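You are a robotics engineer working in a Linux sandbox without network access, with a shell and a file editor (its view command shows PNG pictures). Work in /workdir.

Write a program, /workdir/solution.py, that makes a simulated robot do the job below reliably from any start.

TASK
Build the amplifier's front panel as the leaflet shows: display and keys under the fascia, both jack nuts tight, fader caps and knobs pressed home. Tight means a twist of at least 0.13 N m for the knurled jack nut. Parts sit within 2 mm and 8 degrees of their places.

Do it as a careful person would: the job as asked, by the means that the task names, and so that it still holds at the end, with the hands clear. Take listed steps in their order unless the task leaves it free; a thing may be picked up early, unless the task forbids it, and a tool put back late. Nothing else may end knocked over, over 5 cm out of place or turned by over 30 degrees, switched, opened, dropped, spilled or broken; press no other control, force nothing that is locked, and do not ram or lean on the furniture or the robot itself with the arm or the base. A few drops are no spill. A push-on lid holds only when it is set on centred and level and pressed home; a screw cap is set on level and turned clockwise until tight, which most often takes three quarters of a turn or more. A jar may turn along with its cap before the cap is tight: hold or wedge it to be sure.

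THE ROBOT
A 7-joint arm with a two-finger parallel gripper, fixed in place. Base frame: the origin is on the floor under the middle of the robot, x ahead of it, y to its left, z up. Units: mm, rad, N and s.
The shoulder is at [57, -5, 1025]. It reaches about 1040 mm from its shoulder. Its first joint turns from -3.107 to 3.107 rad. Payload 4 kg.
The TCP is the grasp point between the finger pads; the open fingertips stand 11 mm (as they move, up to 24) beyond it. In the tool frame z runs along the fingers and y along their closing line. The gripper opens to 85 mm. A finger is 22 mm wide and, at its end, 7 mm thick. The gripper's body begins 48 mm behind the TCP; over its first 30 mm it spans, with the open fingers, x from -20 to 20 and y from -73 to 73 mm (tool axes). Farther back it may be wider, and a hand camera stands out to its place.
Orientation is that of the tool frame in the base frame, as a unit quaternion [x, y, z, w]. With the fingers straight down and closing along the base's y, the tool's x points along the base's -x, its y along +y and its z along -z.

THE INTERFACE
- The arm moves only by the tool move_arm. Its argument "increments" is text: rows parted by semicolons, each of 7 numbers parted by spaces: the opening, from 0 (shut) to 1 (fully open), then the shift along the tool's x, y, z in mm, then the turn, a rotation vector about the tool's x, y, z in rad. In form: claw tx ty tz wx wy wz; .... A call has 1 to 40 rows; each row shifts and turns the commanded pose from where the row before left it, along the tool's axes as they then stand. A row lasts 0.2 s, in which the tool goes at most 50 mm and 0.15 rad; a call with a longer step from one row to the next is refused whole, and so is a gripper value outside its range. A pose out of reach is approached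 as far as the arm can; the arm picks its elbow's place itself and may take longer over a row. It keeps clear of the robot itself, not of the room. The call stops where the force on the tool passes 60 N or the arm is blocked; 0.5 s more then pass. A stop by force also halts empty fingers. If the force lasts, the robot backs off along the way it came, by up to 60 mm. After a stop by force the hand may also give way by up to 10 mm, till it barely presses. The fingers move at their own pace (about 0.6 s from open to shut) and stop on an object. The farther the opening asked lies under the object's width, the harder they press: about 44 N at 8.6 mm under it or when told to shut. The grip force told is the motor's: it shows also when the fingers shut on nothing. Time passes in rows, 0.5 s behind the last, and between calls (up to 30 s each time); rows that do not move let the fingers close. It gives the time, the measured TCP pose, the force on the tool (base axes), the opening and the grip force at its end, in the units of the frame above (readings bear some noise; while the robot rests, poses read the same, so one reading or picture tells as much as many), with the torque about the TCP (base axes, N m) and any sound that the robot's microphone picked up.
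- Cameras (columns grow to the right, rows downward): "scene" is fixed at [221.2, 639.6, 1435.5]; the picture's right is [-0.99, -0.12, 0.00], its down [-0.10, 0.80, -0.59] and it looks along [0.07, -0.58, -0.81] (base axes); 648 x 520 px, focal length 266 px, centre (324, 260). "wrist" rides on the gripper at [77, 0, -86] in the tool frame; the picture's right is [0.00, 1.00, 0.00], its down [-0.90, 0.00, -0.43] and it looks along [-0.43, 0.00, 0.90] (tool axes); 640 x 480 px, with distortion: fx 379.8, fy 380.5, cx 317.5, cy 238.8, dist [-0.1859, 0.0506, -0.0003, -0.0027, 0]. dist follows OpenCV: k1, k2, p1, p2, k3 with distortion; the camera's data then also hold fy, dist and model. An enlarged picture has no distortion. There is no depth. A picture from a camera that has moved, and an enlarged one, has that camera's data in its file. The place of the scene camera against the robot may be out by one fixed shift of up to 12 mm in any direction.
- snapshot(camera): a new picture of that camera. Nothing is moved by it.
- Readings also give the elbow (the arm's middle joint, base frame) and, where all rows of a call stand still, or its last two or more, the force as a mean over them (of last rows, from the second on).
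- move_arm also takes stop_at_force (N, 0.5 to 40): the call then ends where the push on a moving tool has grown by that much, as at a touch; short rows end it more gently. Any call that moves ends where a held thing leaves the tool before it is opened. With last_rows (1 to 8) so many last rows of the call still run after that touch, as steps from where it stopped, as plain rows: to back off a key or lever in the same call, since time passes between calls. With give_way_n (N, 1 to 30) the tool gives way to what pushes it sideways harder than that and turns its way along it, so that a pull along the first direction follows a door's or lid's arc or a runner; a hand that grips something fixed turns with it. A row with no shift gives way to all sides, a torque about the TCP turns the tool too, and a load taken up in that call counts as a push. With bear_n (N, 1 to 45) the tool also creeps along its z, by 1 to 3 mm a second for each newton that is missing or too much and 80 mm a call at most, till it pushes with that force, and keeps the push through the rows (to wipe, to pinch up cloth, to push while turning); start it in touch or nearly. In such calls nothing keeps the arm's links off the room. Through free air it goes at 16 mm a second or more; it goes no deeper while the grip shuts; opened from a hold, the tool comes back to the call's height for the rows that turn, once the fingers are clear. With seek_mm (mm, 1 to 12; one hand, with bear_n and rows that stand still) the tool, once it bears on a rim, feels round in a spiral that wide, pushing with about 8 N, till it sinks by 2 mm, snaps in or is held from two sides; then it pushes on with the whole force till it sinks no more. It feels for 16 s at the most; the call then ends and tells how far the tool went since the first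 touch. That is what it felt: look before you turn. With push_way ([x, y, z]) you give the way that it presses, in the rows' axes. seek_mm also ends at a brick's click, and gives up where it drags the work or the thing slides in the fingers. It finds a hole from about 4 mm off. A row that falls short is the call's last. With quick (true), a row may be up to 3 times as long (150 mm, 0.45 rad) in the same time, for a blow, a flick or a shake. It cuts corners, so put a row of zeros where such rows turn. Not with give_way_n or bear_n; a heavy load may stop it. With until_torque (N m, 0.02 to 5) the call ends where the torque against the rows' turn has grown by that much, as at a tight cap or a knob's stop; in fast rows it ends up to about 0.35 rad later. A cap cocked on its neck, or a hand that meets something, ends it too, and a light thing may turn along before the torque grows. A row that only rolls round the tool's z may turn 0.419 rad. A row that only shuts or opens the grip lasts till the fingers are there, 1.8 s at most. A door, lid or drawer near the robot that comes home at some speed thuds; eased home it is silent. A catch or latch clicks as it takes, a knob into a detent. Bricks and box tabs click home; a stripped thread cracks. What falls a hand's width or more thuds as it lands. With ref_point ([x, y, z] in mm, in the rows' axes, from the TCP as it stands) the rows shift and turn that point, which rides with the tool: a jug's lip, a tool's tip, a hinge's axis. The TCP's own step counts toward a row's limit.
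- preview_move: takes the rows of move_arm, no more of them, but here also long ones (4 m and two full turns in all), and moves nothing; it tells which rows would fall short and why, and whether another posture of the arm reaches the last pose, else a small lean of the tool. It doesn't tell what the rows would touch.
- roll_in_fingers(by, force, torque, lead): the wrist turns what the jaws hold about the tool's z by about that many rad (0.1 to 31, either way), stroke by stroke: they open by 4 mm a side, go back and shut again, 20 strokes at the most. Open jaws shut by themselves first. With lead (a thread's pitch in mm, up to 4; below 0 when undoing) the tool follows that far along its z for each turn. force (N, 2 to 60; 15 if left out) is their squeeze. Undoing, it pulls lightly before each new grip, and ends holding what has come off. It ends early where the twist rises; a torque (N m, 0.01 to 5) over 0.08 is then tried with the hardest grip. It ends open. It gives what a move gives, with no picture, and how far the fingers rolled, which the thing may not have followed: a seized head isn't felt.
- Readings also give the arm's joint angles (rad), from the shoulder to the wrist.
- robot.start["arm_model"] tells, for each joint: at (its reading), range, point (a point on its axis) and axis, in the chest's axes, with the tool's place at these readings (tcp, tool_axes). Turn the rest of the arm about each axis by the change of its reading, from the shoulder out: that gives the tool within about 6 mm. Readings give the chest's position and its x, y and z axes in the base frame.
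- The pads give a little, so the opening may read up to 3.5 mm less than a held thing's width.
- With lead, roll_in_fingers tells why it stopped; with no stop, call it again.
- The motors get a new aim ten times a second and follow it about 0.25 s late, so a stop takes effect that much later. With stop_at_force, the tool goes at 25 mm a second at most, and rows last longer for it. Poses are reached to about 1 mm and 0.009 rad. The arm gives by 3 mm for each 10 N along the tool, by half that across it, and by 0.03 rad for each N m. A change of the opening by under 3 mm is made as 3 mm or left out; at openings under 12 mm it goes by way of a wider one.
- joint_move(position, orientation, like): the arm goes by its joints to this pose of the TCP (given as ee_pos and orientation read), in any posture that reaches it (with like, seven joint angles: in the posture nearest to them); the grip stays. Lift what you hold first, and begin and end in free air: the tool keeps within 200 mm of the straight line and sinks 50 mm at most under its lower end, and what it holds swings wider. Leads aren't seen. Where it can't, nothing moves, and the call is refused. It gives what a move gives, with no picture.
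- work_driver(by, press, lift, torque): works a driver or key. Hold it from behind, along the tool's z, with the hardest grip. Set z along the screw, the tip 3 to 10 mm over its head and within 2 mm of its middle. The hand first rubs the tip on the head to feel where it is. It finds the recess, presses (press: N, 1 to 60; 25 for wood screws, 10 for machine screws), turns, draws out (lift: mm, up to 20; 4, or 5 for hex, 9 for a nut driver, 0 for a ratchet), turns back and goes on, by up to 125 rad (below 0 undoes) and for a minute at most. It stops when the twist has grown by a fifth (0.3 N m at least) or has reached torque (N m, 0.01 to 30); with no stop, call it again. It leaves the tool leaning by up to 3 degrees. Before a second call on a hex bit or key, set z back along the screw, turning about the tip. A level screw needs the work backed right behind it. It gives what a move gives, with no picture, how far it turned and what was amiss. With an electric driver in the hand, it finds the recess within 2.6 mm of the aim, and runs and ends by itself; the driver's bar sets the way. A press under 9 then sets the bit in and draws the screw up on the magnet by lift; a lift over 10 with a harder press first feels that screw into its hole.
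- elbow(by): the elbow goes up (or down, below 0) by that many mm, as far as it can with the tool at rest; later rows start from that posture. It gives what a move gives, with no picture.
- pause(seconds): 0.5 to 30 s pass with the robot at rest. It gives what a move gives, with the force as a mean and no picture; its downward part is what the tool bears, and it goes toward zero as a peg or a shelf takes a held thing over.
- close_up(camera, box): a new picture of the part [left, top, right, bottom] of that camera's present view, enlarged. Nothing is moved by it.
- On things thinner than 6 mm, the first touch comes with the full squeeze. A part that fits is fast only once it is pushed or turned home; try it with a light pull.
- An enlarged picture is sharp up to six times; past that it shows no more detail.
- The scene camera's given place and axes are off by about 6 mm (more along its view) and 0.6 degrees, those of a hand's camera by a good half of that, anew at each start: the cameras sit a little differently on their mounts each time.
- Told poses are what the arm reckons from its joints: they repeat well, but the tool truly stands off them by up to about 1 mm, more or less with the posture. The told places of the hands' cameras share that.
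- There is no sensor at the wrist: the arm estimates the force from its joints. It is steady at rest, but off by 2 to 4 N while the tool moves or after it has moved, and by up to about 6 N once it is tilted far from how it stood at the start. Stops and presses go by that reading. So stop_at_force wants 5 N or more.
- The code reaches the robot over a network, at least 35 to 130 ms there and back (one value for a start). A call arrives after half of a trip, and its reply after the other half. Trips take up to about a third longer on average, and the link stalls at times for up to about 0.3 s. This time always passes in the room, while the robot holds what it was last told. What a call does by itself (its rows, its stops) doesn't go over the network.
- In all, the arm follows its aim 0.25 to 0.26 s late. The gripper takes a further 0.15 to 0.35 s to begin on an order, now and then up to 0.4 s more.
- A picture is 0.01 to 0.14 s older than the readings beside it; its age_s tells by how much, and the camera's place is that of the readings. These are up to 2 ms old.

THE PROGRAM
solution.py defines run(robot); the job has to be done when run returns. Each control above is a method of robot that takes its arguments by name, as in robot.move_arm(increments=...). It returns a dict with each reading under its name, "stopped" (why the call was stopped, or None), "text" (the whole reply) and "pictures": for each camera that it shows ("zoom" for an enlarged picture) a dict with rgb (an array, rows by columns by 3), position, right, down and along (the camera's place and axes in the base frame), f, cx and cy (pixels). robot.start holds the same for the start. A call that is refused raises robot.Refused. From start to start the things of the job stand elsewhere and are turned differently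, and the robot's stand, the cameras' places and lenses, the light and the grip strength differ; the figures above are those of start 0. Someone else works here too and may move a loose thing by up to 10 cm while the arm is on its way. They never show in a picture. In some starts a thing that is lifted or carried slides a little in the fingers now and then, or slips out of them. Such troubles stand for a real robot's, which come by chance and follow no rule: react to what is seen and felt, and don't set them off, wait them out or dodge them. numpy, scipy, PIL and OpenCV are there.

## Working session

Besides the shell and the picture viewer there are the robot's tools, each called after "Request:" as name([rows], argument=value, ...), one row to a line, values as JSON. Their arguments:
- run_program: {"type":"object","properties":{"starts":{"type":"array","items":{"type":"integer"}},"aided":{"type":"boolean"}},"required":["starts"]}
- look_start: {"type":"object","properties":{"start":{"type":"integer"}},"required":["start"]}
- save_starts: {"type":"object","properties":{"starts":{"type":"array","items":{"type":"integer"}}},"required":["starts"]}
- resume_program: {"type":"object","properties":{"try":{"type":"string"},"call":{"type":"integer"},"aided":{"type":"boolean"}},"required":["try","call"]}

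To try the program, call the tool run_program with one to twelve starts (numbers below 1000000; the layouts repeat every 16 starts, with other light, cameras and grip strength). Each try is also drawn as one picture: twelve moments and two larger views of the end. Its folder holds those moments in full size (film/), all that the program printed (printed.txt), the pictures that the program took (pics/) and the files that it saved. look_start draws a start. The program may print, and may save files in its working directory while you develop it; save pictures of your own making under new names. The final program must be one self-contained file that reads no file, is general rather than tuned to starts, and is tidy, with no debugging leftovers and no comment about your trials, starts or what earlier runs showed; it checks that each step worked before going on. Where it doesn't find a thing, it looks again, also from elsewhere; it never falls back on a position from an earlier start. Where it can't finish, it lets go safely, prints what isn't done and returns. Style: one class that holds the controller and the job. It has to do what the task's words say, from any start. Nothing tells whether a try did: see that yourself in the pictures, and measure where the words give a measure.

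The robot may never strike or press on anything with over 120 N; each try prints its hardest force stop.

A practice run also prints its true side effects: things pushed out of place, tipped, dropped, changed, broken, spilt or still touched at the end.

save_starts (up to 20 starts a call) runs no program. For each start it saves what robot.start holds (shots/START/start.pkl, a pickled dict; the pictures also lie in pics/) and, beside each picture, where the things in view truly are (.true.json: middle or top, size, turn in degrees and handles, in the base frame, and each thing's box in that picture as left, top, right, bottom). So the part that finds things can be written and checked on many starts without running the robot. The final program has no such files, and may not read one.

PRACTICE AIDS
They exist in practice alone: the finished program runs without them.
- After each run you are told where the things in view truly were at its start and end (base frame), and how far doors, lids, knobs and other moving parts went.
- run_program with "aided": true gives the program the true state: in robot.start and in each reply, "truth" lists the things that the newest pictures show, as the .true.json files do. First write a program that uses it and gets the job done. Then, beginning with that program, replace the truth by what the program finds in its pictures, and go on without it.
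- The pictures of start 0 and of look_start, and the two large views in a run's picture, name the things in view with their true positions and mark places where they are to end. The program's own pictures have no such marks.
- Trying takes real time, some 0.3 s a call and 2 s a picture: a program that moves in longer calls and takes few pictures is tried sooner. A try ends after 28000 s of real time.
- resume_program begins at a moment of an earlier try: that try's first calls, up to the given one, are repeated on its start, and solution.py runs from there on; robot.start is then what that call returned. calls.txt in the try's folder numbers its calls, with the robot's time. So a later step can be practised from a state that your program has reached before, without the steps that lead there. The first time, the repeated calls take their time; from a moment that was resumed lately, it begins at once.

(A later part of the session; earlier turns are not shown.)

```bash
cd /workdir && ls -la . dev runs && wc -l dev/*.py && cat dev/mk.sh && cat dev/p1_geometry.py dev/p2_parts.py
```

```text
.:
total 88
drwxr-xr-x  7 agent agent  4096 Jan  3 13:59 .
drwxr-xr-x 22 root  root   4096 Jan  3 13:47 ..
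drwxr-xr-x  3 agent agent  4096 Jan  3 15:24 dev
drwxr-xr-x  2 agent agent  4096 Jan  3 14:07 pics
drwxr-xr-x 21 agent agent  4096 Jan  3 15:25 runs
drwxr-xr-x 18 agent agent  4096 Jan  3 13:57 shots
-rw-r--r--  1 agent agent 58063 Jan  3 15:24 solution.py
drwxr-xr-x  3 agent agent  4096 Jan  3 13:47 start0

dev:
total 56084
drwxr-xr-x 3 agent agent     4096 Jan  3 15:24 .
drwxr-xr-x 7 agent agent     4096 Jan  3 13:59 ..
-rw-r--r-- 1 agent agent     3224 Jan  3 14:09 P_board.pkl
-rw-r--r-- 1 agent agent     2562 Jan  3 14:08 P_fascia.pkl
-rw-r--r-- 1 agent agent     3206 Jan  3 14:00 base.py
-rw-r--r-- 1 agent agent 29510746 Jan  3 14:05 data5.pkl
-rw-r--r-- 1 agent agent      950 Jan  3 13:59 e1.py
-rw-r--r-- 1 agent agent      908 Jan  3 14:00 e2.py
-rw-r--r-- 1 agent agent     2240 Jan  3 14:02 e3.py
-rw-r--r-- 1 agent agent      959 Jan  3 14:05 e4.py
-rw-r--r-- 1 agent agent     1364 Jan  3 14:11 e5.py
-rw-r--r-- 1 agent agent     3532 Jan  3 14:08 fit0.py
-rw-r--r-- 1 agent agent     1583 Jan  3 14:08 g1.py
-rw-r--r-- 1 agent agent     2554 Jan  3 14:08 g2.py
-rw-r--r-- 1 agent agent     2114 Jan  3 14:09 g3.py
-rw-r--r-- 1 agent agent     3016 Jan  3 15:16 lib.py
-rw-r--r-- 1 agent agent      130 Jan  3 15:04 mk.sh
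-rw-r--r-- 1 agent agent      518 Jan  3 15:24 mkstate.py
-rw-r--r-- 1 agent agent      325 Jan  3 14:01 mont.py
-rw-r--r-- 1 agent agent     5898 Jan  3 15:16 p1_geometry.py
-rw-r--r-- 1 agent agent     5318 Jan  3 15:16 p2_parts.py
-rw-r--r-- 1 agent agent    12432 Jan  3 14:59 p3_vision.py
-rw-r--r-- 1 agent agent    10002 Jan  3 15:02 p3b_find.py
-rw-r--r-- 1 agent agent     3517 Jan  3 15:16 p3c_room.py
-rw-r--r-- 1 agent agent     8991 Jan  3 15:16 p4_arm.py
-rw-r--r-- 1 agent agent     4740 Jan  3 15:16 p5_job.py
-rw-r--r-- 1 agent agent 13831733 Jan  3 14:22 parts0.pkl
-rw-r--r-- 1 agent agent 13831733 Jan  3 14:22 parts5.pkl
-rw-r--r-- 1 agent agent      482 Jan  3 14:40 recal.py
-rw-r--r-- 1 agent agent      859 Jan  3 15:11 show.py
-rw-r--r-- 1 agent agent     4801 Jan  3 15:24 state.txt
drwxr-xr-x 2 agent agent     4096 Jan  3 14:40 sv
-rw-r--r-- 1 agent agent      576 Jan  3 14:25 t1.py
-rw-r--r-- 1 agent agent      806 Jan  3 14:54 t10.py
-rw-r--r-- 1 agent agent     1048 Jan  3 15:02 t11.py
-rw-r--r-- 1 agent agent      618 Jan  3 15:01 t12.py
-rw-r--r-- 1 agent agent     1529 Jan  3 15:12 t13.py
-rw-r--r-- 1 agent agent      793 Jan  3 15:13 t14.py
-rw-r--r-- 1 agent agent      305 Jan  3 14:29 t2.py
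-rw-r--r-- 1 agent agent      318 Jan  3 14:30 t3.py
-rw-r--r-- 1 agent agent      288 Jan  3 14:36 t4.py
-rw-r--r-- 1 agent agent     1384 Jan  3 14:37 t5.py
-rw-r--r-- 1 agent agent     1423 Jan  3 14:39 t6.py
-rw-r--r-- 1 agent agent      460 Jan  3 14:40 t7.py
-rw-r--r-- 1 agent agent     1758 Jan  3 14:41 t8.py
-rw-r--r-- 1 agent agent     1134 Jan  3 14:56 t9.py
-rw-r--r-- 1 agent agent     1583 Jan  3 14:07 vis0.py
-rw-r--r-- 1 agent agent     1044 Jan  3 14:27 x1.py
-rw-r--r-- 1 agent agent     2683 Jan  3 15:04 x2.py
-rw-r--r-- 1 agent agent     5900 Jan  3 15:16 x3.py
-rw-r--r-- 1 agent agent     5904 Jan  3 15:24 x4.py
-rw-r--r-- 1 agent agent     1261 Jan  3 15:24 xh.py

runs:
total 84
drwxr-xr-x 21 agent agent 4096 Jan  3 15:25 .
drwxr-xr-x  7 agent agent 4096 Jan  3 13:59 ..
drwxr-xr-x  3 agent agent 4096 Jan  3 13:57 002_start1
drwxr-xr-x  4 agent agent 4096 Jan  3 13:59 003_start5
drwxr-xr-x  4 agent agent 4096 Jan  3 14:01 004_start5
drwxr-xr-x  4 agent agent 4096 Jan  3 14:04 005_start5
drwxr-xr-x  4 agent agent 4096 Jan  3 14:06 006_start5
drwxr-xr-x  4 agent agent 4096 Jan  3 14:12 007_start0
drwxr-xr-x  4 agent agent 4096 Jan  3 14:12 007_start5
drwxr-xr-x  4 agent agent 4096 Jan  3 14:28 008_start9
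drwxr-xr-x  4 agent agent 4096 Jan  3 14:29 009_start16
drwxr-xr-x  4 agent agent 4096 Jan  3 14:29 009_start17
drwxr-xr-x  4 agent agent 4096 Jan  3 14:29 009_start18
drwxr-xr-x  4 agent agent 4096 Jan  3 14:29 009_start19
drwxr-xr-x  4 agent agent 4096 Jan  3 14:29 009_start20
drwxr-xr-x  4 agent agent 4096 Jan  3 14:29 009_start21
drwxr-xr-x  4 agent agent 4096 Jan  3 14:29 009_start22
drwxr-xr-x  4 agent agent 4096 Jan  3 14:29 009_start23
drwxr-xr-x  4 agent agent 4096 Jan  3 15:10 010_start21
drwxr-xr-x  4 agent agent 4096 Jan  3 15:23 011_start21
drwxr-xr-x  4 agent agent 4096 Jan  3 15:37 012_start21
    70 dev/base.py
    18 dev/e1.py
    21 dev/e2.py
    48 dev/e3.py
    20 dev/e4.py
    28 dev/e5.py
    66 dev/fit0.py
    20 dev/g1.py
    33 dev/g2.py
    23 dev/g3.py
    52 dev/lib.py
     6 dev/mkstate.py
     8 dev/mont.py
   159 dev/p1_geometry.py
    93 dev/p2_parts.py
   263 dev/p3_vision.py
   202 dev/p3b_find.py
    59 dev/p3c_room.py
   182 dev/p4_arm.py
    91 dev/p5_job.py
    11 dev/recal.py
    18 dev/show.py
     8 dev/t1.py
    15 dev/t10.py
    15 dev/t11.py
    12 dev/t12.py
    23 dev/t13.py
    13 dev/t14.py
     6 dev/t2.py
     8 dev/t3.py
     9 dev/t4.py
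    23 dev/t5.py
    19 dev/t6.py
    11 dev/t7.py
    32 dev/t8.py
    15 dev/t9.py
    30 dev/vis0.py
    17 dev/x1.py
    40 dev/x2.py
    86 dev/x3.py
    20 dev/x4.py
    24 dev/xh.py
  1917 total
cd /workdir; cat dev/p[0-9]*_*.py dev/xh.py dev/$1.py > solution.py; python -c "import ast;ast.parse(open('solution.py').read())"
"""Assemble the amplifier's front panel as its leaflet shows.

The hand camera does the measuring: edge models of the parts are fitted to its
pictures. The "panel frame" lies under the middle of the control board, on the
blue job board, with x to the right of the lettering and y to its top.
Lengths are in mm; poses are 4 x 4 matrices.
"""
import functools
import itertools
import math
from types import SimpleNamespace as Record

import cv2
import numpy as np
from scipy.optimize import least_squares
from scipy.spatial.transform import Rotation

PI = math.pi
UP = np.array([0.0, 0.0, 1.0])


# ---------------------------------------------------------------- rigid motions

def rigid(axes=np.eye(3), origin=(0, 0, 0)):
    pose = np.eye(4)
    pose[:3, :3], pose[:3, 3] = axes, origin
    return pose


def shift(x=0.0, y=0.0, z=0.0):
    return rigid(origin=(x, y, z))


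def turn(x=0.0, y=0.0, z=0.0):
    return rigid(cv2.Rodrigues(np.array([x, y, z], float))[0])


def inverse(pose):
    return rigid(pose[:3, :3].T, -pose[:3, :3].T @ pose[:3, 3])


def carry(pose, points):
    return np.asarray(points, float) @ pose[:3, :3].T + pose[:3, 3]


def motion(six):
    return shift(*six[:3]) @ turn(*six[3:])


def six_of(pose):
    return np.r_[pose[:3, 3], Rotation.from_matrix(pose[:3, :3]).as_rotvec()]


def heading(pose):
    return math.atan2(pose[1, 0], pose[0, 0])


def lean(pose):
    return math.acos(np.clip(pose[2, 2], -1, 1))


def wrap(angle, period=2 * PI):
    return (angle + period / 2) % period - period / 2


def unit(vectors):
    return vectors / (np.linalg.norm(vectors, axis=-1, keepdims=True) + 1e-9)


# ---------------------------------------------------------------- edge models
# A shape holds edge samples and convex hulls. An edge sample is a row of: point,
# tangent, the normals of its two faces, whether it shows only as a silhouette,
# and whether it is brighter outside (1), inside (-1) or either (0).

def oblong(x, y, length, width):
    return np.array([[-1, -1], [1, -1], [1, 1], [-1, 1]]) * [length / 2, width / 2] + [x, y]


def disc(x, y, diameter, sides=None):
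    sides = sides or (12 if diameter < 12 else 32)
    angle = np.arange(sides) * 2 * PI / sides
    return np.c_[np.cos(angle), np.sin(angle)] * diameter / 2 / math.cos(PI / sides) + [x, y]


def samples(start, end, face_a, face_b, pitch, smooth=0, sign=0):
    count = max(1, round(np.linalg.norm(end - start) / pitch))
    share = (np.arange(count) + 0.7) / (count + 0.4)
    rest = np.r_[unit(end - start), face_a, face_b, smooth, sign]
    return np.c_[start + share[:, None] * (end - start), np.tile(rest, (count, 1))]


def mark(outline, z, sign, pitch=3.0, facing=UP):
    """A line on a level face: a hole's rim or the border of a print."""
    corners = np.c_[outline, np.full(len(outline), z)]
    edges = [samples(a, b, facing, facing, pitch, sign=sign)
             for a, b in zip(corners, np.roll(corners, -1, 0))]
    return Record(edges=np.vstack(edges), hulls=[], corners=[])


def prism(outline, foot, top, pitch=3.0, show="all", sign=0):
    """An upright convex body; show is "all" its edges, its "outline", its "top" rim or "none"."""
    low = np.c_[outline, np.full(len(outline), foot)]
    high = low + (top - foot) * UP
    sides = unit(np.cross(np.roll(low, -1, 0) - low, UP))
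    hull = np.vstack([np.c_[sides, (sides * low).sum(1)], [0, 0, 1, top], [0, 0, -1, -foot]])
    edges = [np.zeros((0, 14))]
    smooth = show == "outline"
    for i in range(len(outline) if show != "none" else 0):
        edges.append(samples(high[i - 1], high[i], UP, sides[i - 1], pitch, smooth, sign))
        if show != "top":
            edges.append(samples(low[i - 1], low[i], -UP, sides[i - 1], pitch, smooth))
            edges.append(samples(low[i], high[i], sides[i - 1], sides[i], pitch, smooth or len(outline) > 4))
    return Record(edges=np.vstack(edges), hulls=[hull], corners=[np.vstack([low, high])])


def joined(*shapes):
    return Record(edges=np.vstack([s.edges for s in shapes]), hulls=[h for s in shapes for h in s.hulls],
                  corners=[c for s in shapes for c in s.corners])


def moved(hulls, pose):
    normals = [h[:, :3] @ pose[:3, :3].T for h in hulls]
    return [np.c_[n, h[:, 3] + n @ pose[:3, 3]] for n, h in zip(normals, hulls)]


def hidden(points, eye, hulls):
    """Which points have one of the hulls between them and the eye."""
    result = np.zeros(len(points), bool)
    for hull in hulls:
        depth = hull[:, 3] - 0.15 - points @ hull[:, :3].T
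        rate = (eye - points) @ hull[:, :3].T
        share = depth / np.where(np.abs(rate) < 1e-9, 1e-9, rate)
        enter = np.where(rate < -1e-9, share, 0).max(1).clip(0)
        leave = np.where(rate > -1e-9, share, 1).min(1).clip(None, 1)
        result |= enter < leave
    return result


def facing(edges, eye):
    """Which edge samples show from the eye, apart from what hides them."""
    a, b = [((eye - edges[:, :3]) * edges[:, i:i + 3]).sum(1) > 0 for i in (6, 9)]
    return np.where(edges[:, 12] > 0, a ^ b, a | b)


def tip_reach(opening):
    """How far the fingertips stand beyond the TCP at an opening."""
    return math.sqrt(57.5 ** 2 - (opening / 2 - 5.5) ** 2) - 33.3


def finger_hulls(opening, margin):
    """Bounds of the pads, the fingers behind them, their links and the palm, in the tool frame."""
    tip, half = tip_reach(opening), opening / 2
    blocks = [(38, -55, 55, -90, -56)]
    for side in (-1, 1):
        blocks += [(11.5, side * (half + 0.3), side * (half + 7), tip - 38, tip),
                   (8.5, side * (half + 6), side * (half + 14), tip - 38, tip - 5),
                   (20, side * (half + 2), side * (half + 39), -60, tip - 36)]
    return [prism(oblong(0, (a + b) / 2, 2 * (x + margin), abs(b - a) + 2 * margin), foot - margin, top + margin,
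                  show="none").hulls[0] for x, a, b, foot, top in blocks]
# ---------------------------------------------------------------- the product

FRONT_ROW, BACK_ROW, FADER_ROW = -22.0, 22.0, 20.0
KEY_PLACES = {"blue": (-82, FRONT_ROW), "green": (-56, FRONT_ROW), "yellow": (-30, FRONT_ROW),
              "white": (-4, FRONT_ROW), "red": (-124, BACK_ROW)}
TONE_PLACES = {"blue": (26, FRONT_ROW), "green": (56, FRONT_ROW), "red": (86, FRONT_ROW)}
VOLUME_PLACE = (112, 19)
JACK_PLACES = ((-116, FRONT_ROW), (116, FRONT_ROW))
FADER_PLACES = ((-25, 26), (-1, 18), (23, 13), (47, 20), (71, 28))
DISPLAY_PLACE = (-74, BACK_ROW)
RAIL_TOP, STEM_TOP, SOCKET_TOP, JACK_TOP, LEVER_TOP, SHAFT_TOP = 35.8, 35.9, 33.6, 47.2, 49.9, 55.0
PLATE, HANDLE_X, HANDLE_Y, HANDLE_TOP = 2.0, 150.0, 32.0, 35.0


def board_shape():
    bodies = [prism(oblong(0, 0, 336, 104), 0, 8, 16, "top"),
              prism(oblong(0, 0, 300, 84), 8, 21, show="none"),
              prism(oblong(*DISPLAY_PLACE, 60, 12), 21, SOCKET_TOP, show="none")]
    for side in (-1, 1):
        bodies.append(prism(oblong(side * 150.5, 0, 9, 84), 8, RAIL_TOP, 8, "top"))
    for x, y in FADER_PLACES:
        bodies += [prism(oblong(x, FADER_ROW, 8.7, 39.8), 21, 31.8, 5, "top", -1),
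                   prism(oblong(x, y, 1.8, 4.8), 31.8, LEVER_TOP, show="none")]
    for place in KEY_PLACES.values():
        bodies += [prism(oblong(*place, 13, 13), 21, 26.3, 5, "top"),
                   prism(oblong(*place, 3.9, 3.9), 26.3, STEM_TOP, 2, "top", -1)]
    for place in (*TONE_PLACES.values(), VOLUME_PLACE):
        bodies += [prism(disc(*place, 15.2, 16), 21, 35.6, show="top", sign=-1),
                   prism(disc(*place, 6), 35.6, SHAFT_TOP - 1, show="none"),
                   mark(disc(*place, 4.15, 8), SHAFT_TOP, -1)]
    for place in JACK_PLACES:
        bodies += [prism(oblong(*place, 15.9, 15.9), 21, RAIL_TOP, 5, "top"),
                   prism(disc(*place, 9.4), RAIL_TOP, JACK_TOP - 0.5, show="none"),
                   mark(disc(*place, 5.8), JACK_TOP, 1)]
    return joined(*bodies)


def fascia_shape():
    holes = [oblong(*place, 15.6, 15.6) for place in KEY_PLACES.values()]
    holes += [oblong(x, FADER_ROW, 4.05, 33.8) for x, _ in FADER_PLACES]
    holes += [disc(*place, 7.4) for place in (*TONE_PLACES.values(), VOLUME_PLACE)]
    holes += [disc(*place, 10.8) for place in JACK_PLACES] + [oblong(*DISPLAY_PLACE, 68.1, 24.6)]
    bodies = [mark(oblong(0, 0, 320, 88), PLATE, 0, 5)] + [mark(h, PLATE, 0, 4) for h in holes]
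    for side in (-1, 1):
        x = side * HANDLE_X
        bodies += [prism(oblong(x, 0, 9, 73), HANDLE_TOP - 9, HANDLE_TOP, show="none")]
        bodies += [prism(disc(x, y, 9), PLATE, HANDLE_TOP, show="none") for y in (-HANDLE_Y, HANDLE_Y)]
    return joined(*bodies)


BOARD, FASCIA = board_shape(), fascia_shape()
JOB_BOARD = prism(oblong(0, -95, 716, 336), -9, 0, show="none")
FOAM = prism(oblong(-243, -218, 90, 36), 0, 10, show="none")
BENCH_TOP, BENCH_EDGE = -9.0, -302.0
BENCH_HEIGHT = 750.0

# Log ratios to the job board's blue: red over green, blue over green, and brightness.
COLOURS = {"red": (1.0, -0.18, -0.35), "green": (-0.4, -0.55, -0.4), "blue": (-0.15, 0.33, -0.25),
           "yellow": (0.35, -0.95, 0.05), "brass": (0.3, -0.6, -0.15), "white": (0.2, -0.2, 0.35),
           "silver": (0.2, -0.22, 0.2), "black": (0.12, -0.14, -0.5)}


def underside(outline):
    return mark(outline[::-1], 0, -1, 1.5, -UP)


# Each kind of loose part stands on z = 0 of its own frame. symmetry is the turn about z
# that leaves it the same (0: any); rests are the turns that lay it on its other faces.
ON_SIDE, ON_END, ON_HEAD = (PI / 2, 0, 0), (0, PI / 2, 0), (PI, 0, 0)
KEY = Record(
    name="key cap", size=(14, 14, 18), pinch=13, seat=28.8, symmetry=PI / 2, colours=list(KEY_PLACES), rests=[(1.66, 0, 0), ON_HEAD],
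    shape=joined(prism(oblong(0, 0, 17.1, 17.1), 0, 1.2, 2, "outline"),
                 prism(oblong(0, 0, 13.85, 13.85), 1.2, 17.6, 2), underside(oblong(0, 0, 5, 5))))
NUT = Record(
    name="jack nut", size=(18, 18, 9), pinch=8.5, seat=37.8, symmetry=0, colours=["brass"], rests=[ON_SIDE],
    shape=joined(prism(disc(0, 0, 17.4), 0, 9.2), mark(disc(0, 0, 10.65, 24), 9.2, 1),
                 underside(disc(0, 0, 10.65, 24))))
FADER = Record(
    name="fader cap", size=(12, 16, 14), pinch=10, seat=39.9, symmetry=PI, colours=["black"], rests=[ON_SIDE, ON_END, ON_HEAD],
    shape=joined(prism(oblong(0, 0, 12, 16), 0, 13.65, 2), mark(oblong(0, 0, 11, 1.55), 14.27, -1, 1.5)))
TONE = Record(
    name="tone knob", size=(18, 18, 19), pinch=12, seat=41.0, symmetry=0, colours=list(TONE_PLACES), rests=[ON_SIDE, ON_HEAD],
    shape=joined(prism(disc(0, 0, 18.2), 0, 16.2), prism(disc(0, 0, 15), 16.2, 19, show="top"),
                 underside(disc(0, 0, 7))))
VOLUME = Record(
    name="volume knob", size=(32, 32, 20), pinch=13, seat=41.0, symmetry=0, colours=["silver"], rests=[ON_SIDE, ON_HEAD],
    shape=joined(prism(disc(0, 0, 31.6), 0, 20), underside(disc(0, 0, 7))))
DISPLAY_BODY = prism(oblong(0, 0, 65.7, 21.6), 9, 16.7)
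DISPLAY = Record(
    name="display", size=(66, 22, 17), pinch=14, seat=24.9, symmetry=2 * PI, colours=["black"],
    shape=joined(DISPLAY_BODY, mark(oblong(0, 0, 60.1, 18), 17, 1),
                 *[prism(disc(x, 0, 2), 0, 9, show="outline") for x in (-25, 25)]))
SMALL_KINDS = (KEY, NUT, FADER, TONE, VOLUME)
```

```bash
cd /workdir && cat dev/p3_vision.py dev/p3b_find.py
```

```text
# ---------------------------------------------------------------- pictures

def view_of(picture):
    """A picture with its lens and the pose of its camera, as the robot tells it."""
    axes = np.array([picture["right"], picture["down"], picture["along"]], float).T
    told = rigid(Rotation.from_matrix(axes).as_matrix(), picture["position"])
    return Record(rgb=np.asarray(picture["rgb"], np.float32), told=told, camera=told, hand=[],
                  focal=np.array([picture["f"], picture.get("fy") or picture["f"]], float),
                  centre=np.array([picture["cx"], picture["cy"]], float),
                  dist=picture.get("dist"), cache={})


def pixels(view, seen):
    """Where points, given in the camera's frame, fall in the picture."""
    depth = np.maximum(seen[..., 2], 1.0)
    x, y = np.clip(seen[..., 0] / depth, -2, 2), np.clip(seen[..., 1] / depth, -2, 2)
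    if view.dist is not None:
        k1, k2, p1, p2, k3 = (float(k) for k in view.dist)
        r2 = x * x + y * y
        gain = 1 + r2 * (k1 + r2 * (k2 + r2 * k3))
        x, y = (x * gain + 2 * p1 * x * y + p2 * (r2 + 2 * x * x),
                y * gain + 2 * p2 * x * y + p1 * (r2 + 2 * y * y))
    return np.stack([x * view.focal[0] + view.centre[0], y * view.focal[1] + view.centre[1]], -1)


def project(view, points):
    return pixels(view, carry(inverse(view.camera), points))


def inside(view, spots, margin=0.0):
    height, width = view.rgb.shape[:2]
    x, y = spots[..., 0], spots[..., 1]
    return (x >= margin) & (x <= width - 1 - margin) & (y >= margin) & (y <= height - 1 - margin)


def blurred(view, sigma):
    sigma = round(max(sigma, 0.7) * 4) / 4
    if sigma not in view.cache:
        view.cache[sigma] = cv2.GaussianBlur(view.rgb, (0, 0), sigma)
    return view.cache[sigma]


def sample(image, spots):
    spots = spots.astype(np.float32)
    return cv2.remap(image, spots[..., 0], spots[..., 1], cv2.INTER_LINEAR, None, cv2.BORDER_REPLICATE)


def colours_at(view, points):
    """The colours at an array (rows by columns) of points, and where the view holds them."""
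    spots = project(view, points)
    clear = inside(view, spots, 1)
    if view.hand:
        clear[clear] = ~hidden(points[clear], view.camera[:3, 3], view.hand)
    return sample(view.rgb, spots), clear


def plan_grid(frame, xs, ys, z):
    x, y = np.meshgrid(xs, ys)
    return carry(frame, np.stack([x, y, np.full(x.shape, z)], -1))


# ---------------------------------------------------------------- fitting edge models

def visible_edges(shape, pose, view, blockers=()):
    edges = shape.edges[facing(shape.edges, carry(inverse(pose), view.camera[:3, 3]))]
    points = carry(pose, edges[:, :3])
    hulls = moved(shape.hulls, pose) + view.hand + list(blockers)
    return edges[inside(view, project(view, points), 4) & ~hidden(points, view.camera[:3, 3], hulls)]


def match_edges(edges, pose, view, reach):
    """Search across each edge, by reach mm either way, for the picture's own edge."""
    seen = inverse(view.camera) @ pose
    points = carry(seen, edges[:, :3])
    spots = pixels(view, points)
    along = unit(pixels(view, carry(seen, edges[:, :3] + 0.3 * edges[:, 3:6])) - spots)
    across = np.c_[-along[:, 1], along[:, 0]]
    scale = view.focal[0] / points[:, 2]
    span = np.maximum(reach * scale, 1.6)
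    image = blurred(view, np.median(span) / 5)
    steps = np.linspace(-1.25, 1.25, 21)
    line = spots[:, None] + (span[:, None] * steps)[..., None] * across[:, None]
    sideways = (along * np.maximum(0.5 * scale, 1)[:, None])[:, None]
    profile = sum(sample(image, line + k * sideways) for k in (-1, -0.5, 0, 0.5, 1)) / 5
    slope = profile[:, 2:] - profile[:, :-2]
    sign = edges[:, 13:14]
    strength = np.where(sign == 0, np.linalg.norm(slope, axis=2), slope.sum(2) * sign / 1.7)
    left, middle, right = strength[:, :-2], strength[:, 1:-1], strength[:, 2:]
    merit = middle * ((middle >= left) & (middle >= right)) * np.exp(-0.6 * steps[2:-2] ** 2)
    best = (np.arange(len(edges)), merit.argmax(1))
    bend = np.minimum(left[best] - 2 * middle[best] + right[best], -1e-6)
    offset = (steps[2:-2][best[1]] + 0.0625 * (left[best] - right[best]) / bend) * span
    contrast = np.maximum(merit[best], 0) / np.maximum(0.25 * span / scale, 0.15)
    weight = np.where(merit[best] > 1.0, contrast / (contrast + 20), 0)
    return Record(points=edges[:, :3], target=spots + offset[:, None] * across, across=across,
                  scale=scale, weight=weight)


def fit(shape, pose, views, slack, reaches, blockers=(), mount_slack=None):
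    """Refine a pose so that the shape's edges lie on those in the views.

    slack is the expected error of the pose along and about its own axes. With
    mount_slack the cameras of the views are corrected too, all in the same way.
    Gives the pose and the share of the shape's edges that the views bear out.
    """
    slack = np.r_[slack, np.zeros(6) if mount_slack is None else mount_slack]
    free = np.flatnonzero(slack)
    cameras = [view.camera for view in views]

    def unpack(x):
        full = np.zeros(12)
        full[free] = x * slack[free]
        return pose @ motion(full[:6]), motion(full[6:])

    def misses(x):
        body, mount = unpack(x)
        return np.concatenate([
            ((pixels(view, carry(inverse(camera @ mount) @ body, m.points)) - m.target) * m.across).sum(1) / m.scale
            for view, camera, m in matches])

    x = np.zeros(len(free))
    body = pose
    for reach in reaches:
        shown = [(view, camera, visible_edges(shape, body, view, blockers)) for view, camera in zip(views, cameras)]
        matches = [(view, camera, match_edges(edges, body, view, reach)) for view, camera, edges in shown if len(edges)]
        if sum(len(m.weight) for _, _, m in matches) < 12:
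            return Record(pose=body, support=0.0, count=0)
        trust = np.concatenate([m.weight for _, _, m in matches])
        miss = misses(x)
        slopes = np.stack([(misses(x + 1e-3 * e) - miss) / 1e-3 for e in np.eye(len(x))], 1)
        step = np.zeros(len(x))
        for spread in (0.8, 0.5, 0.35, 0.25, 0.25):
            weight = trust / (1 + ((miss + slopes @ step) / (spread * reach)) ** 2) ** 2 / (0.3 + 0.4 * reach) ** 2
            normal = slopes.T @ (slopes * weight[:, None]) + np.eye(len(x))
            step = -np.linalg.solve(normal, slopes.T @ (weight * miss) + x)
        x = x + step
        body, mount = unpack(x)
        for view, camera in zip(views, cameras):
            view.camera = camera @ mount
    agree = (trust > 0.15) & (np.abs(misses(x)) < 0.5 * reaches[-1])
    return Record(pose=body, support=float(agree.mean()), count=int(agree.sum()))


def slope_maps(view, sigma):
    key = ("slopes", round(max(sigma, 1.0) * 2) / 2)
    if key not in view.cache:
        image = blurred(view, key[1])
        gx, gy = [cv2.Sobel(image, cv2.CV_32F, *d) * np.float32(key[1] / 8) for d in ((1, 0), (0, 1))]
        maps = [(gx * gx).sum(2), (gx * gy).sum(2), (gy * gy).sum(2), gx.sum(2), gy.sum(2)]
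        view.cache[key] = [np.pad(m, 1).ravel() for m in maps]
    return view.cache[key]


def edge_scores(shape, pose, shifts, view, blur, most, blockers):
    """How well the shape's edges lie on edges of the view, for each small shift of a pose."""
    seen = inverse(view.camera) @ pose
    if blockers is None:
        edges = shape.edges[facing(shape.edges, inverse(seen)[:3, 3])]
    else:
        edges = visible_edges(shape, pose, view, blockers)
    edges = edges[::1 + len(edges) // most]
    points = carry(seen, edges[:, :3])
    probes = [np.zeros(3), *view.camera[:3, :3], edges[:, 3:6] @ seen[:3, :3].T]
    spots, *others = pixels(view, np.array([points + probe for probe in probes]))
    slopes = np.array(others) - spots
    height, width = view.rgb.shape[:2]
    column, row = [np.clip(spots[:, k] + 1.5 + shifts @ slopes[:3, :, k], 0, limit + 1).astype(np.int32)
                   for k, limit in enumerate((width, height))]
    cells = row * (width + 2) + column
    xx, xy, yy, lx, ly = [m.take(cells) for m in slope_maps(view, blur * view.focal[0] / max(seen[2, 3], 60))]
    tx, ty = unit(slopes[3]).T.astype(np.float32)
    across = np.abs(xx * (ty * ty) - xy * (2 * tx * ty) + yy * (tx * tx))
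    merit = np.maximum(np.sqrt(across) - 1.5 * np.sqrt(np.abs(xx + yy - across)), 0)
    merit *= edges[:, 13].astype(np.float32) * (ly * tx - lx * ty) >= 0
    return (merit / (merit + 8)).sum(1) / (len(edges) + 4)


def search(shape, poses, shifts, views, blur, most=160, blockers=None):
    """The best of the poses, each tried with all the shifts, at a blur in mm."""
    scores = np.array([np.mean([edge_scores(shape, pose, shifts, view, blur, most, blockers) for view in views], 0)
                       for pose in poses])
    best, offset = np.unravel_index(scores.argmax(), scores.shape)
    return Record(pose=shift(*shifts[offset]) @ poses[best], score=float(scores.max()))


def grid(limit, step, heights=(0,)):
    """Shifts in a level square, at some heights."""
    return np.array(list(itertools.product(span(limit, step), span(limit, step), heights)), float)


def spun(pose, turns, centre=(0, 0, 0)):
    """The pose turned by each of the angles about an upright line through a point of its own."""
    pivot = shift(*carry(pose, centre))
    return [pivot @ turn(z=angle) @ inverse(pivot) @ pose for angle in turns]


def span(limit, step):
    return np.arange(-round(limit / step), round(limit / step) + 1) * step


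# ---------------------------------------------------------------- finding things

def best_match(evidence, xs, ys, pattern, limit, angles):
    """The level pose at which pattern(x, y), which ends within limit, best fits a map of evidence."""
    cell = xs[1] - xs[0]
    x, y = np.meshgrid(span(limit, cell), span(limit, cell))
    best = Record(score=-np.inf)
    for angle in angles:
        weights = pattern(x * math.cos(angle) + y * math.sin(angle), y * math.cos(angle) - x * math.sin(angle))
        scores = cv2.filter2D(evidence.astype(np.float32), -1, weights / np.abs(weights).sum(),
                              borderType=cv2.BORDER_CONSTANT)
        _, top, _, (column, row) = cv2.minMaxLoc(scores)
        if top > best.score:
            best = Record(score=top, pose=shift(xs[column], ys[row]) @ turn(z=angle))
    return best


def blueness(rgb):
    return np.clip((rgb[..., 2] - rgb[..., 0]) / (rgb.sum(-1) + 40) / 0.12 + 0.3, -1, 1)


def rough_panel(views):
    """The rough panel frame: a brown circuit board on a big blue board, on wood."""
    def pattern(x, y):
        weights = np.where((abs(x) < 385) & (abs(y + 95) < 215), -2.0, 0.0)
        weights[(abs(x) < 360) & (abs(y + 95) < 170)] = 1
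        weights[(abs(x) < 170) & (y > -175) & (y < 55)] = 0
        weights[(abs(x) < 150) & (abs(y) < 42)] = -4
        return weights

    xs = span(1020, 6.0)
    points = plan_grid(np.eye(4), xs, xs, BENCH_HEIGHT + 8)
    evidence = 0
    for view in views:
        rgb, clear = colours_at(view, points)
        evidence = evidence + blueness(rgb) * clear * (carry(inverse(view.camera), points)[..., 2] > 100)
    return shift(z=BENCH_HEIGHT) @ best_match(evidence, xs, xs, pattern, 490, np.radians(range(0, 360, 2))).pose


def board_in(view, guess, limit):
    """The control board in one view, within limit of a guess."""
    step = limit / 12
    wide = limit > 20
    rough = search(BOARD, spun(guess, span(0.06, 0.015) if wide else [0]),
                   grid(limit, step, span(20, 10) if wide else [0]), [view], 0.8 * step, 300, ())
    return fit(BOARD, rough.pose, [view], (5, 5, 8, 0.008, 0.008, 0.02), (4, 3, 2, 1.5, 1))


def hand_eye(views, boards, panel):
    """The level panel frame and the error of the camera's mount that best explain the boards seen."""
    corners = np.array(list(itertools.product((-120, 120), (-40, 40), (20, 55))), float)
    slack = np.array([3, 3, 3, 0.008, 0.008, 0.008])

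    def unpack(x):
        return shift(*panel[:3, 3] + x[:3]) @ turn(z=heading(panel) + x[3] / 200), motion(x[4:] * slack)

    def misses(x):
        frame, error = unpack(x)
        return np.concatenate([x[4:]] + [
            (pixels(view, carry(inverse(view.told @ error) @ frame, corners))
             - project(view, carry(board.pose, corners))).ravel() for view, board in zip(views, boards)])

    return unpack(least_squares(misses, np.zeros(10), loss="soft_l1").x)


def ground_at(x, y):
    """The height of what lies under a place of the panel frame."""
    for body in (FOAM, JOB_BOARD):
        low, high = body.corners[0].min(0), body.corners[0].max(0)
        if low[0] < x < high[0] and low[1] < y < high[1]:
            return high[2]
    return BENCH_TOP


def resting(kind, rest):
    """The part's pose when it is turned by rest and lies centred on the plane z = 0."""
    corners = carry(turn(*rest), np.vstack(kind.shape.corners))
    x, y, _ = (corners.min(0) + corners.max(0)) / 2
    return shift(-x, -y, -corners[:, 2].min()) @ turn(*rest)


def middle_of(thing):
    return carry(thing.pose, (0, 0, thing.kind.size[2] / 2))


def board_blue(view, panel):
    """The job board's colour in a view."""
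    rgb, clear = colours_at(view, plan_grid(panel, span(340, 5), span(150, 5) - 95, 0))
    blue = rgb[clear & (rgb[..., 2] > 1.05 * rgb[..., 0]) & (rgb[..., 2] > rgb[..., 1])]
    return np.median(blue, 0) if len(blue) > 50 else np.array([115, 138, 160], np.float32)


def plan_of(view, panel, covers):
    """The bench from above, and how much each place differs from its surroundings.

    covers are the hulls of the big things whose places are known.
    """
    plan = Record(cell=2.0, z=6.0, eye=carry(inverse(panel), view.camera[:3, 3]), panel=panel, blue=board_blue(view, panel))
    plan.xs, plan.ys = span(460, plan.cell), span(240, plan.cell) - 100
    points = plan_grid(panel, plan.xs, plan.ys, plan.z)
    plan.rgb, plan.clear = colours_at(view, points)
    bare = plan.clear.copy()
    bare[bare] = ~hidden(points[bare], view.camera[:3, 3], covers)
    rgb = np.log(np.where(bare[..., None], plan.rgb, plan.blue) + 20)
    gaps = []
    for axis in (0, 1):
        padded = np.pad(np.moveaxis(rgb, axis, 0), ((40, 40), (0, 0), (0, 0)), "reflect")
        usual = np.sort([padded[k:k + rgb.shape[axis]] for k in range(0, 81, 8)], 0)[5]
        gaps.append(np.abs(rgb - np.moveaxis(usual, 0, axis)).max(2))
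    plan.oddness = np.minimum(np.minimum(*gaps) / 0.35, 1) * bare
    return plan


def odd_spots(plan):
    """The places on the bench where a loose part may lie."""
    on_bench = (np.abs(plan.ys + 98) < 200)[:, None] & (np.abs(plan.xs) < 410)
    oddness = cv2.GaussianBlur(plan.oddness * on_bench, (0, 0), 2.5)
    spots = []
    while oddness.max() > 0.42 and len(spots) < 50:
        row, column = np.unravel_index(oddness.argmax(), oddness.shape)
        spots.append((plan.xs[column], plan.ys[row]))
        cv2.circle(oddness, (int(column), int(row)), 7, 0, -1)
    return spots


def appearance(kind, pose, plan):
    """The likeliest colour of a part at this pose, and how well the plan bears out such a part."""
    corners = np.vstack(kind.shape.corners)
    rays = carry(inverse(plan.panel) @ pose, corners) - plan.eye
    cells = ((plan.eye + rays * (plan.z - plan.eye[2]) / rays[:, 2:])[:, :2] - [plan.xs[0], plan.ys[0]]) / plan.cell
    whole, core = [cv2.fillConvexPoly(np.zeros(plan.clear.shape, np.uint8), cv2.convexHull(
        np.rint(share * cells + (1 - share) * cells.mean(0)).astype(np.int32)), 1) for share in (1.05, 0.75)]
    red, green, blue = np.log((np.array(cv2.mean(plan.rgb, core)[:3]) + 10) / (plan.blue + 10))
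    seen = np.array([red - green, blue - green, (red + green + blue) / 3])
    gaps = {name: np.linalg.norm((seen - COLOURS[name]) * [1, 1, 0.6]) for name in kind.colours}
    colour = min(gaps, key=gaps.get)
    return Record(colour=colour, match=math.exp(-(gaps[colour] / 0.45) ** 4), fill=cv2.mean(plan.oddness, core)[0],
                  whole=plan.clear[whole > 0].all())


def best_lying(kind, rest, spot, view, panel):
    """The best match, near a spot, of a part that lies in one of its ways."""
    limit, step = 14 if kind is VOLUME else 10, 2
    period = 2 * PI if rest[0] % PI or rest[1] else kind.symmetry
    centre = (0, 0, kind.size[2] / 2)
    pose = panel @ shift(*spot, ground_at(*spot)) @ resting(kind, rest)
    turns = np.arange(0, period or 0.1, PI / 10)
    pose = search(kind.shape, spun(pose, turns, centre), grid(limit, step), [view], 0.6 * step, 60).pose
    turns = span(0.16, 0.053) if period else [0]
    return search(kind.shape, spun(pose, turns, centre), grid(step, step / 3), [view], 0.6)


def things_in(view, plan, thorough):
    """The loose parts that a wide view shows whole; if thorough, also those that have toppled."""
    spots = odd_spots(plan)
    guesses, things = [], []
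    for toppled in (False, True)[:1 + thorough]:
        for spot in spots:
            upright = plan.panel @ shift(*spot, ground_at(*spot))
            if any(thing.merit > 0.4 and within(thing, carry(upright, 6 * UP), 10) for thing in things):
                continue
            for kind in SMALL_KINDS:
                if appearance(kind, upright, plan).match < 0.02:
                    continue
                for rest in kind.rests if toppled else [(0, 0, 0)]:
                    found = best_lying(kind, rest, spot, view, plan.panel)
                    looks = appearance(kind, found.pose, plan)
                    merit = found.score * looks.match * min(1.0, looks.fill / 0.7)
                    guesses.append(Record(kind=kind, colour=looks.colour, pose=found.pose, whole=looks.whole,
                                          merit=merit * (0.8 if toppled else 1)))
            things = []
            for guess in sorted(guesses, key=lambda g: -g.merit):
                if guess.merit > 0.15 and not any(overlap(guess, thing) for thing in things):
                    things.append(guess)
    return [thing for thing in things if thing.whole]


def within(thing, point, margin):
    half = np.array(thing.kind.size) / 2
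    return np.all(np.abs(carry(inverse(thing.pose), point) - half[2] * UP) < half + margin)


def overlap(a, b):
    return within(a, middle_of(b), 5) or within(b, middle_of(a), 5)


def mosaic(views, panel, xs, ys, z):
    """The bench from above, each place from the nearest view, scaled to the board's blue in it."""
    points = plan_grid(panel, xs, ys, z)
    colours, nearest = np.zeros(points.shape), np.full(points.shape[:2], np.inf)
    for view in views:
        rgb, clear = colours_at(view, points)
        distance = np.linalg.norm(points - view.camera[:3, 3], axis=2)
        clear &= distance < nearest
        colours[clear], nearest[clear] = (rgb[clear] + 10) / (board_blue(view, panel) + 10), distance[clear]
    x, y = np.meshgrid(xs, ys)
    return colours, np.isfinite(nearest) & (y > BENCH_EDGE) & ((abs(x) > 172) | (abs(y) > 56))


def slab(length, width, rim):
    def pattern(x, y):
        outside = np.maximum(abs(x) - length / 2, abs(y) - width / 2)
        return np.where(outside < 0, 1.0, np.where(outside < rim, -0.5, 0.0))
    return pattern


def rough_display(views, panel):
    """Where a dark grey slab lies."""
    xs, ys = span(420, 2.0), span(220, 2.0) - 110
    colours, known = mosaic(views, panel, xs, ys, 4)
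    red, green, blue = np.moveaxis(np.log(colours + 1e-3), -1, 0)
    tint = np.hypot(red - green - 0.12, blue - green + 0.14)
    grey = np.clip(np.minimum((0.15 - green) / 0.15, (0.11 - tint - 0.1 * green) / 0.04), -1, 1)
    grey = cv2.morphologyEx(np.where(known, grey, -1), cv2.MORPH_CLOSE, np.ones((5, 5))) * known
    found = best_match(grey * (abs(xs) < 386), xs, ys, slab(66, 24, 8), 46, np.radians(range(0, 180, 5)))
    x, y = found.pose[:2, 3]
    return panel @ found.pose @ shift(z=ground_at(x, y) - 4)


def rough_fascia(views, panel):
    """Where a big pale plate lies; which way round is left open."""
    xs, ys = span(420, 3.0), span(220, 3.0) - 110
    colours, known = mosaic(views, panel, xs, ys, PLATE)
    red, green, blue = np.moveaxis(np.log(colours + 1e-3), -1, 0)
    pale = np.clip(np.minimum((red - blue - 0.17) / 0.1, (green + 0.25) / 0.15), -1, 1)
    return panel @ best_match(pale * known, xs, ys, slab(320, 88, 14), 186, np.radians(range(0, 180, 2))).pose


def fascia_in(views, guess):
    """The fascia near a guess, the right way round."""
    fits = []
    for pose in spun(guess, (0, PI)):
        rough = search(FASCIA, spun(pose, span(0.04, 0.01)), grid(12, 1.5), views, 1.5, 300, ())
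        fits.append(fit(FASCIA, rough.pose, views, (3, 3, 2, 0.01, 0.01, 0.02), (3, 2, 1.5, 1)))
    return max(fits, key=lambda found: found.support)


def lettering(pose, views):
    """How much more green print shows on the display's left (its digits) and on its right (its unit)."""
    xs = span(27, 0.5)
    points = plan_grid(pose, xs, span(7, 0.5), 17)
    shares = []
    for view in views:
        if unit(view.camera[:3, 3] - points[0, 0]) @ pose[:3, 2] > 0.35:
            rgb, clear = colours_at(view, points)
            greenness = np.log((rgb[..., 1] + 10) / (rgb[..., 0] + 10))
            printed = (greenness > np.percentile(greenness, 30) + 0.15) * clear
            shares.append((printed[:, xs < -8].mean(), printed[:, xs > 8].mean()))
    return np.mean(shares, 0) if shares else None


def display_in(views, guess):
    """The display near a guess, however it lies."""
    centre = shift(z=12.85)
    tries = []
    for roll, pitch in itertools.product(np.arange(0, PI, PI / 10), span(0.4, 0.2)):
        poses = [guess @ centre @ turn(z=yaw) @ turn(y=pitch) @ turn(x=roll) @ inverse(centre) for yaw in span(0.3, 0.1)]
        tries.append(search(DISPLAY_BODY, poses, grid(15, 3, span(9, 3)), views, 2.0, 50))
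    fits = [fit(DISPLAY_BODY, rough.pose, views, (4, 4, 4, 0.2, 0.15, 0.1), (4, 3, 2, 1.5, 1))
            for rough in sorted(tries, key=lambda rough: -rough.score)[:8]]
    body = max(fits, key=lambda found: found.support).pose
    ways = [body @ centre @ turn(*flip) @ inverse(centre) for flip in ((0, 0, 0), (0, 0, PI), (PI, 0, 0), (0, PI, 0))]
    prints = [lettering(pose, views) for pose in ways]
    merits = [0.04 if shares is None else 2 * shares[0] - shares[1] for shares in prints]
    return fit(DISPLAY.shape, ways[int(np.argmax(merits))], views, (1, 1, 1, 0.05, 0.03, 0.03), (1.5, 1, 0.8))
```

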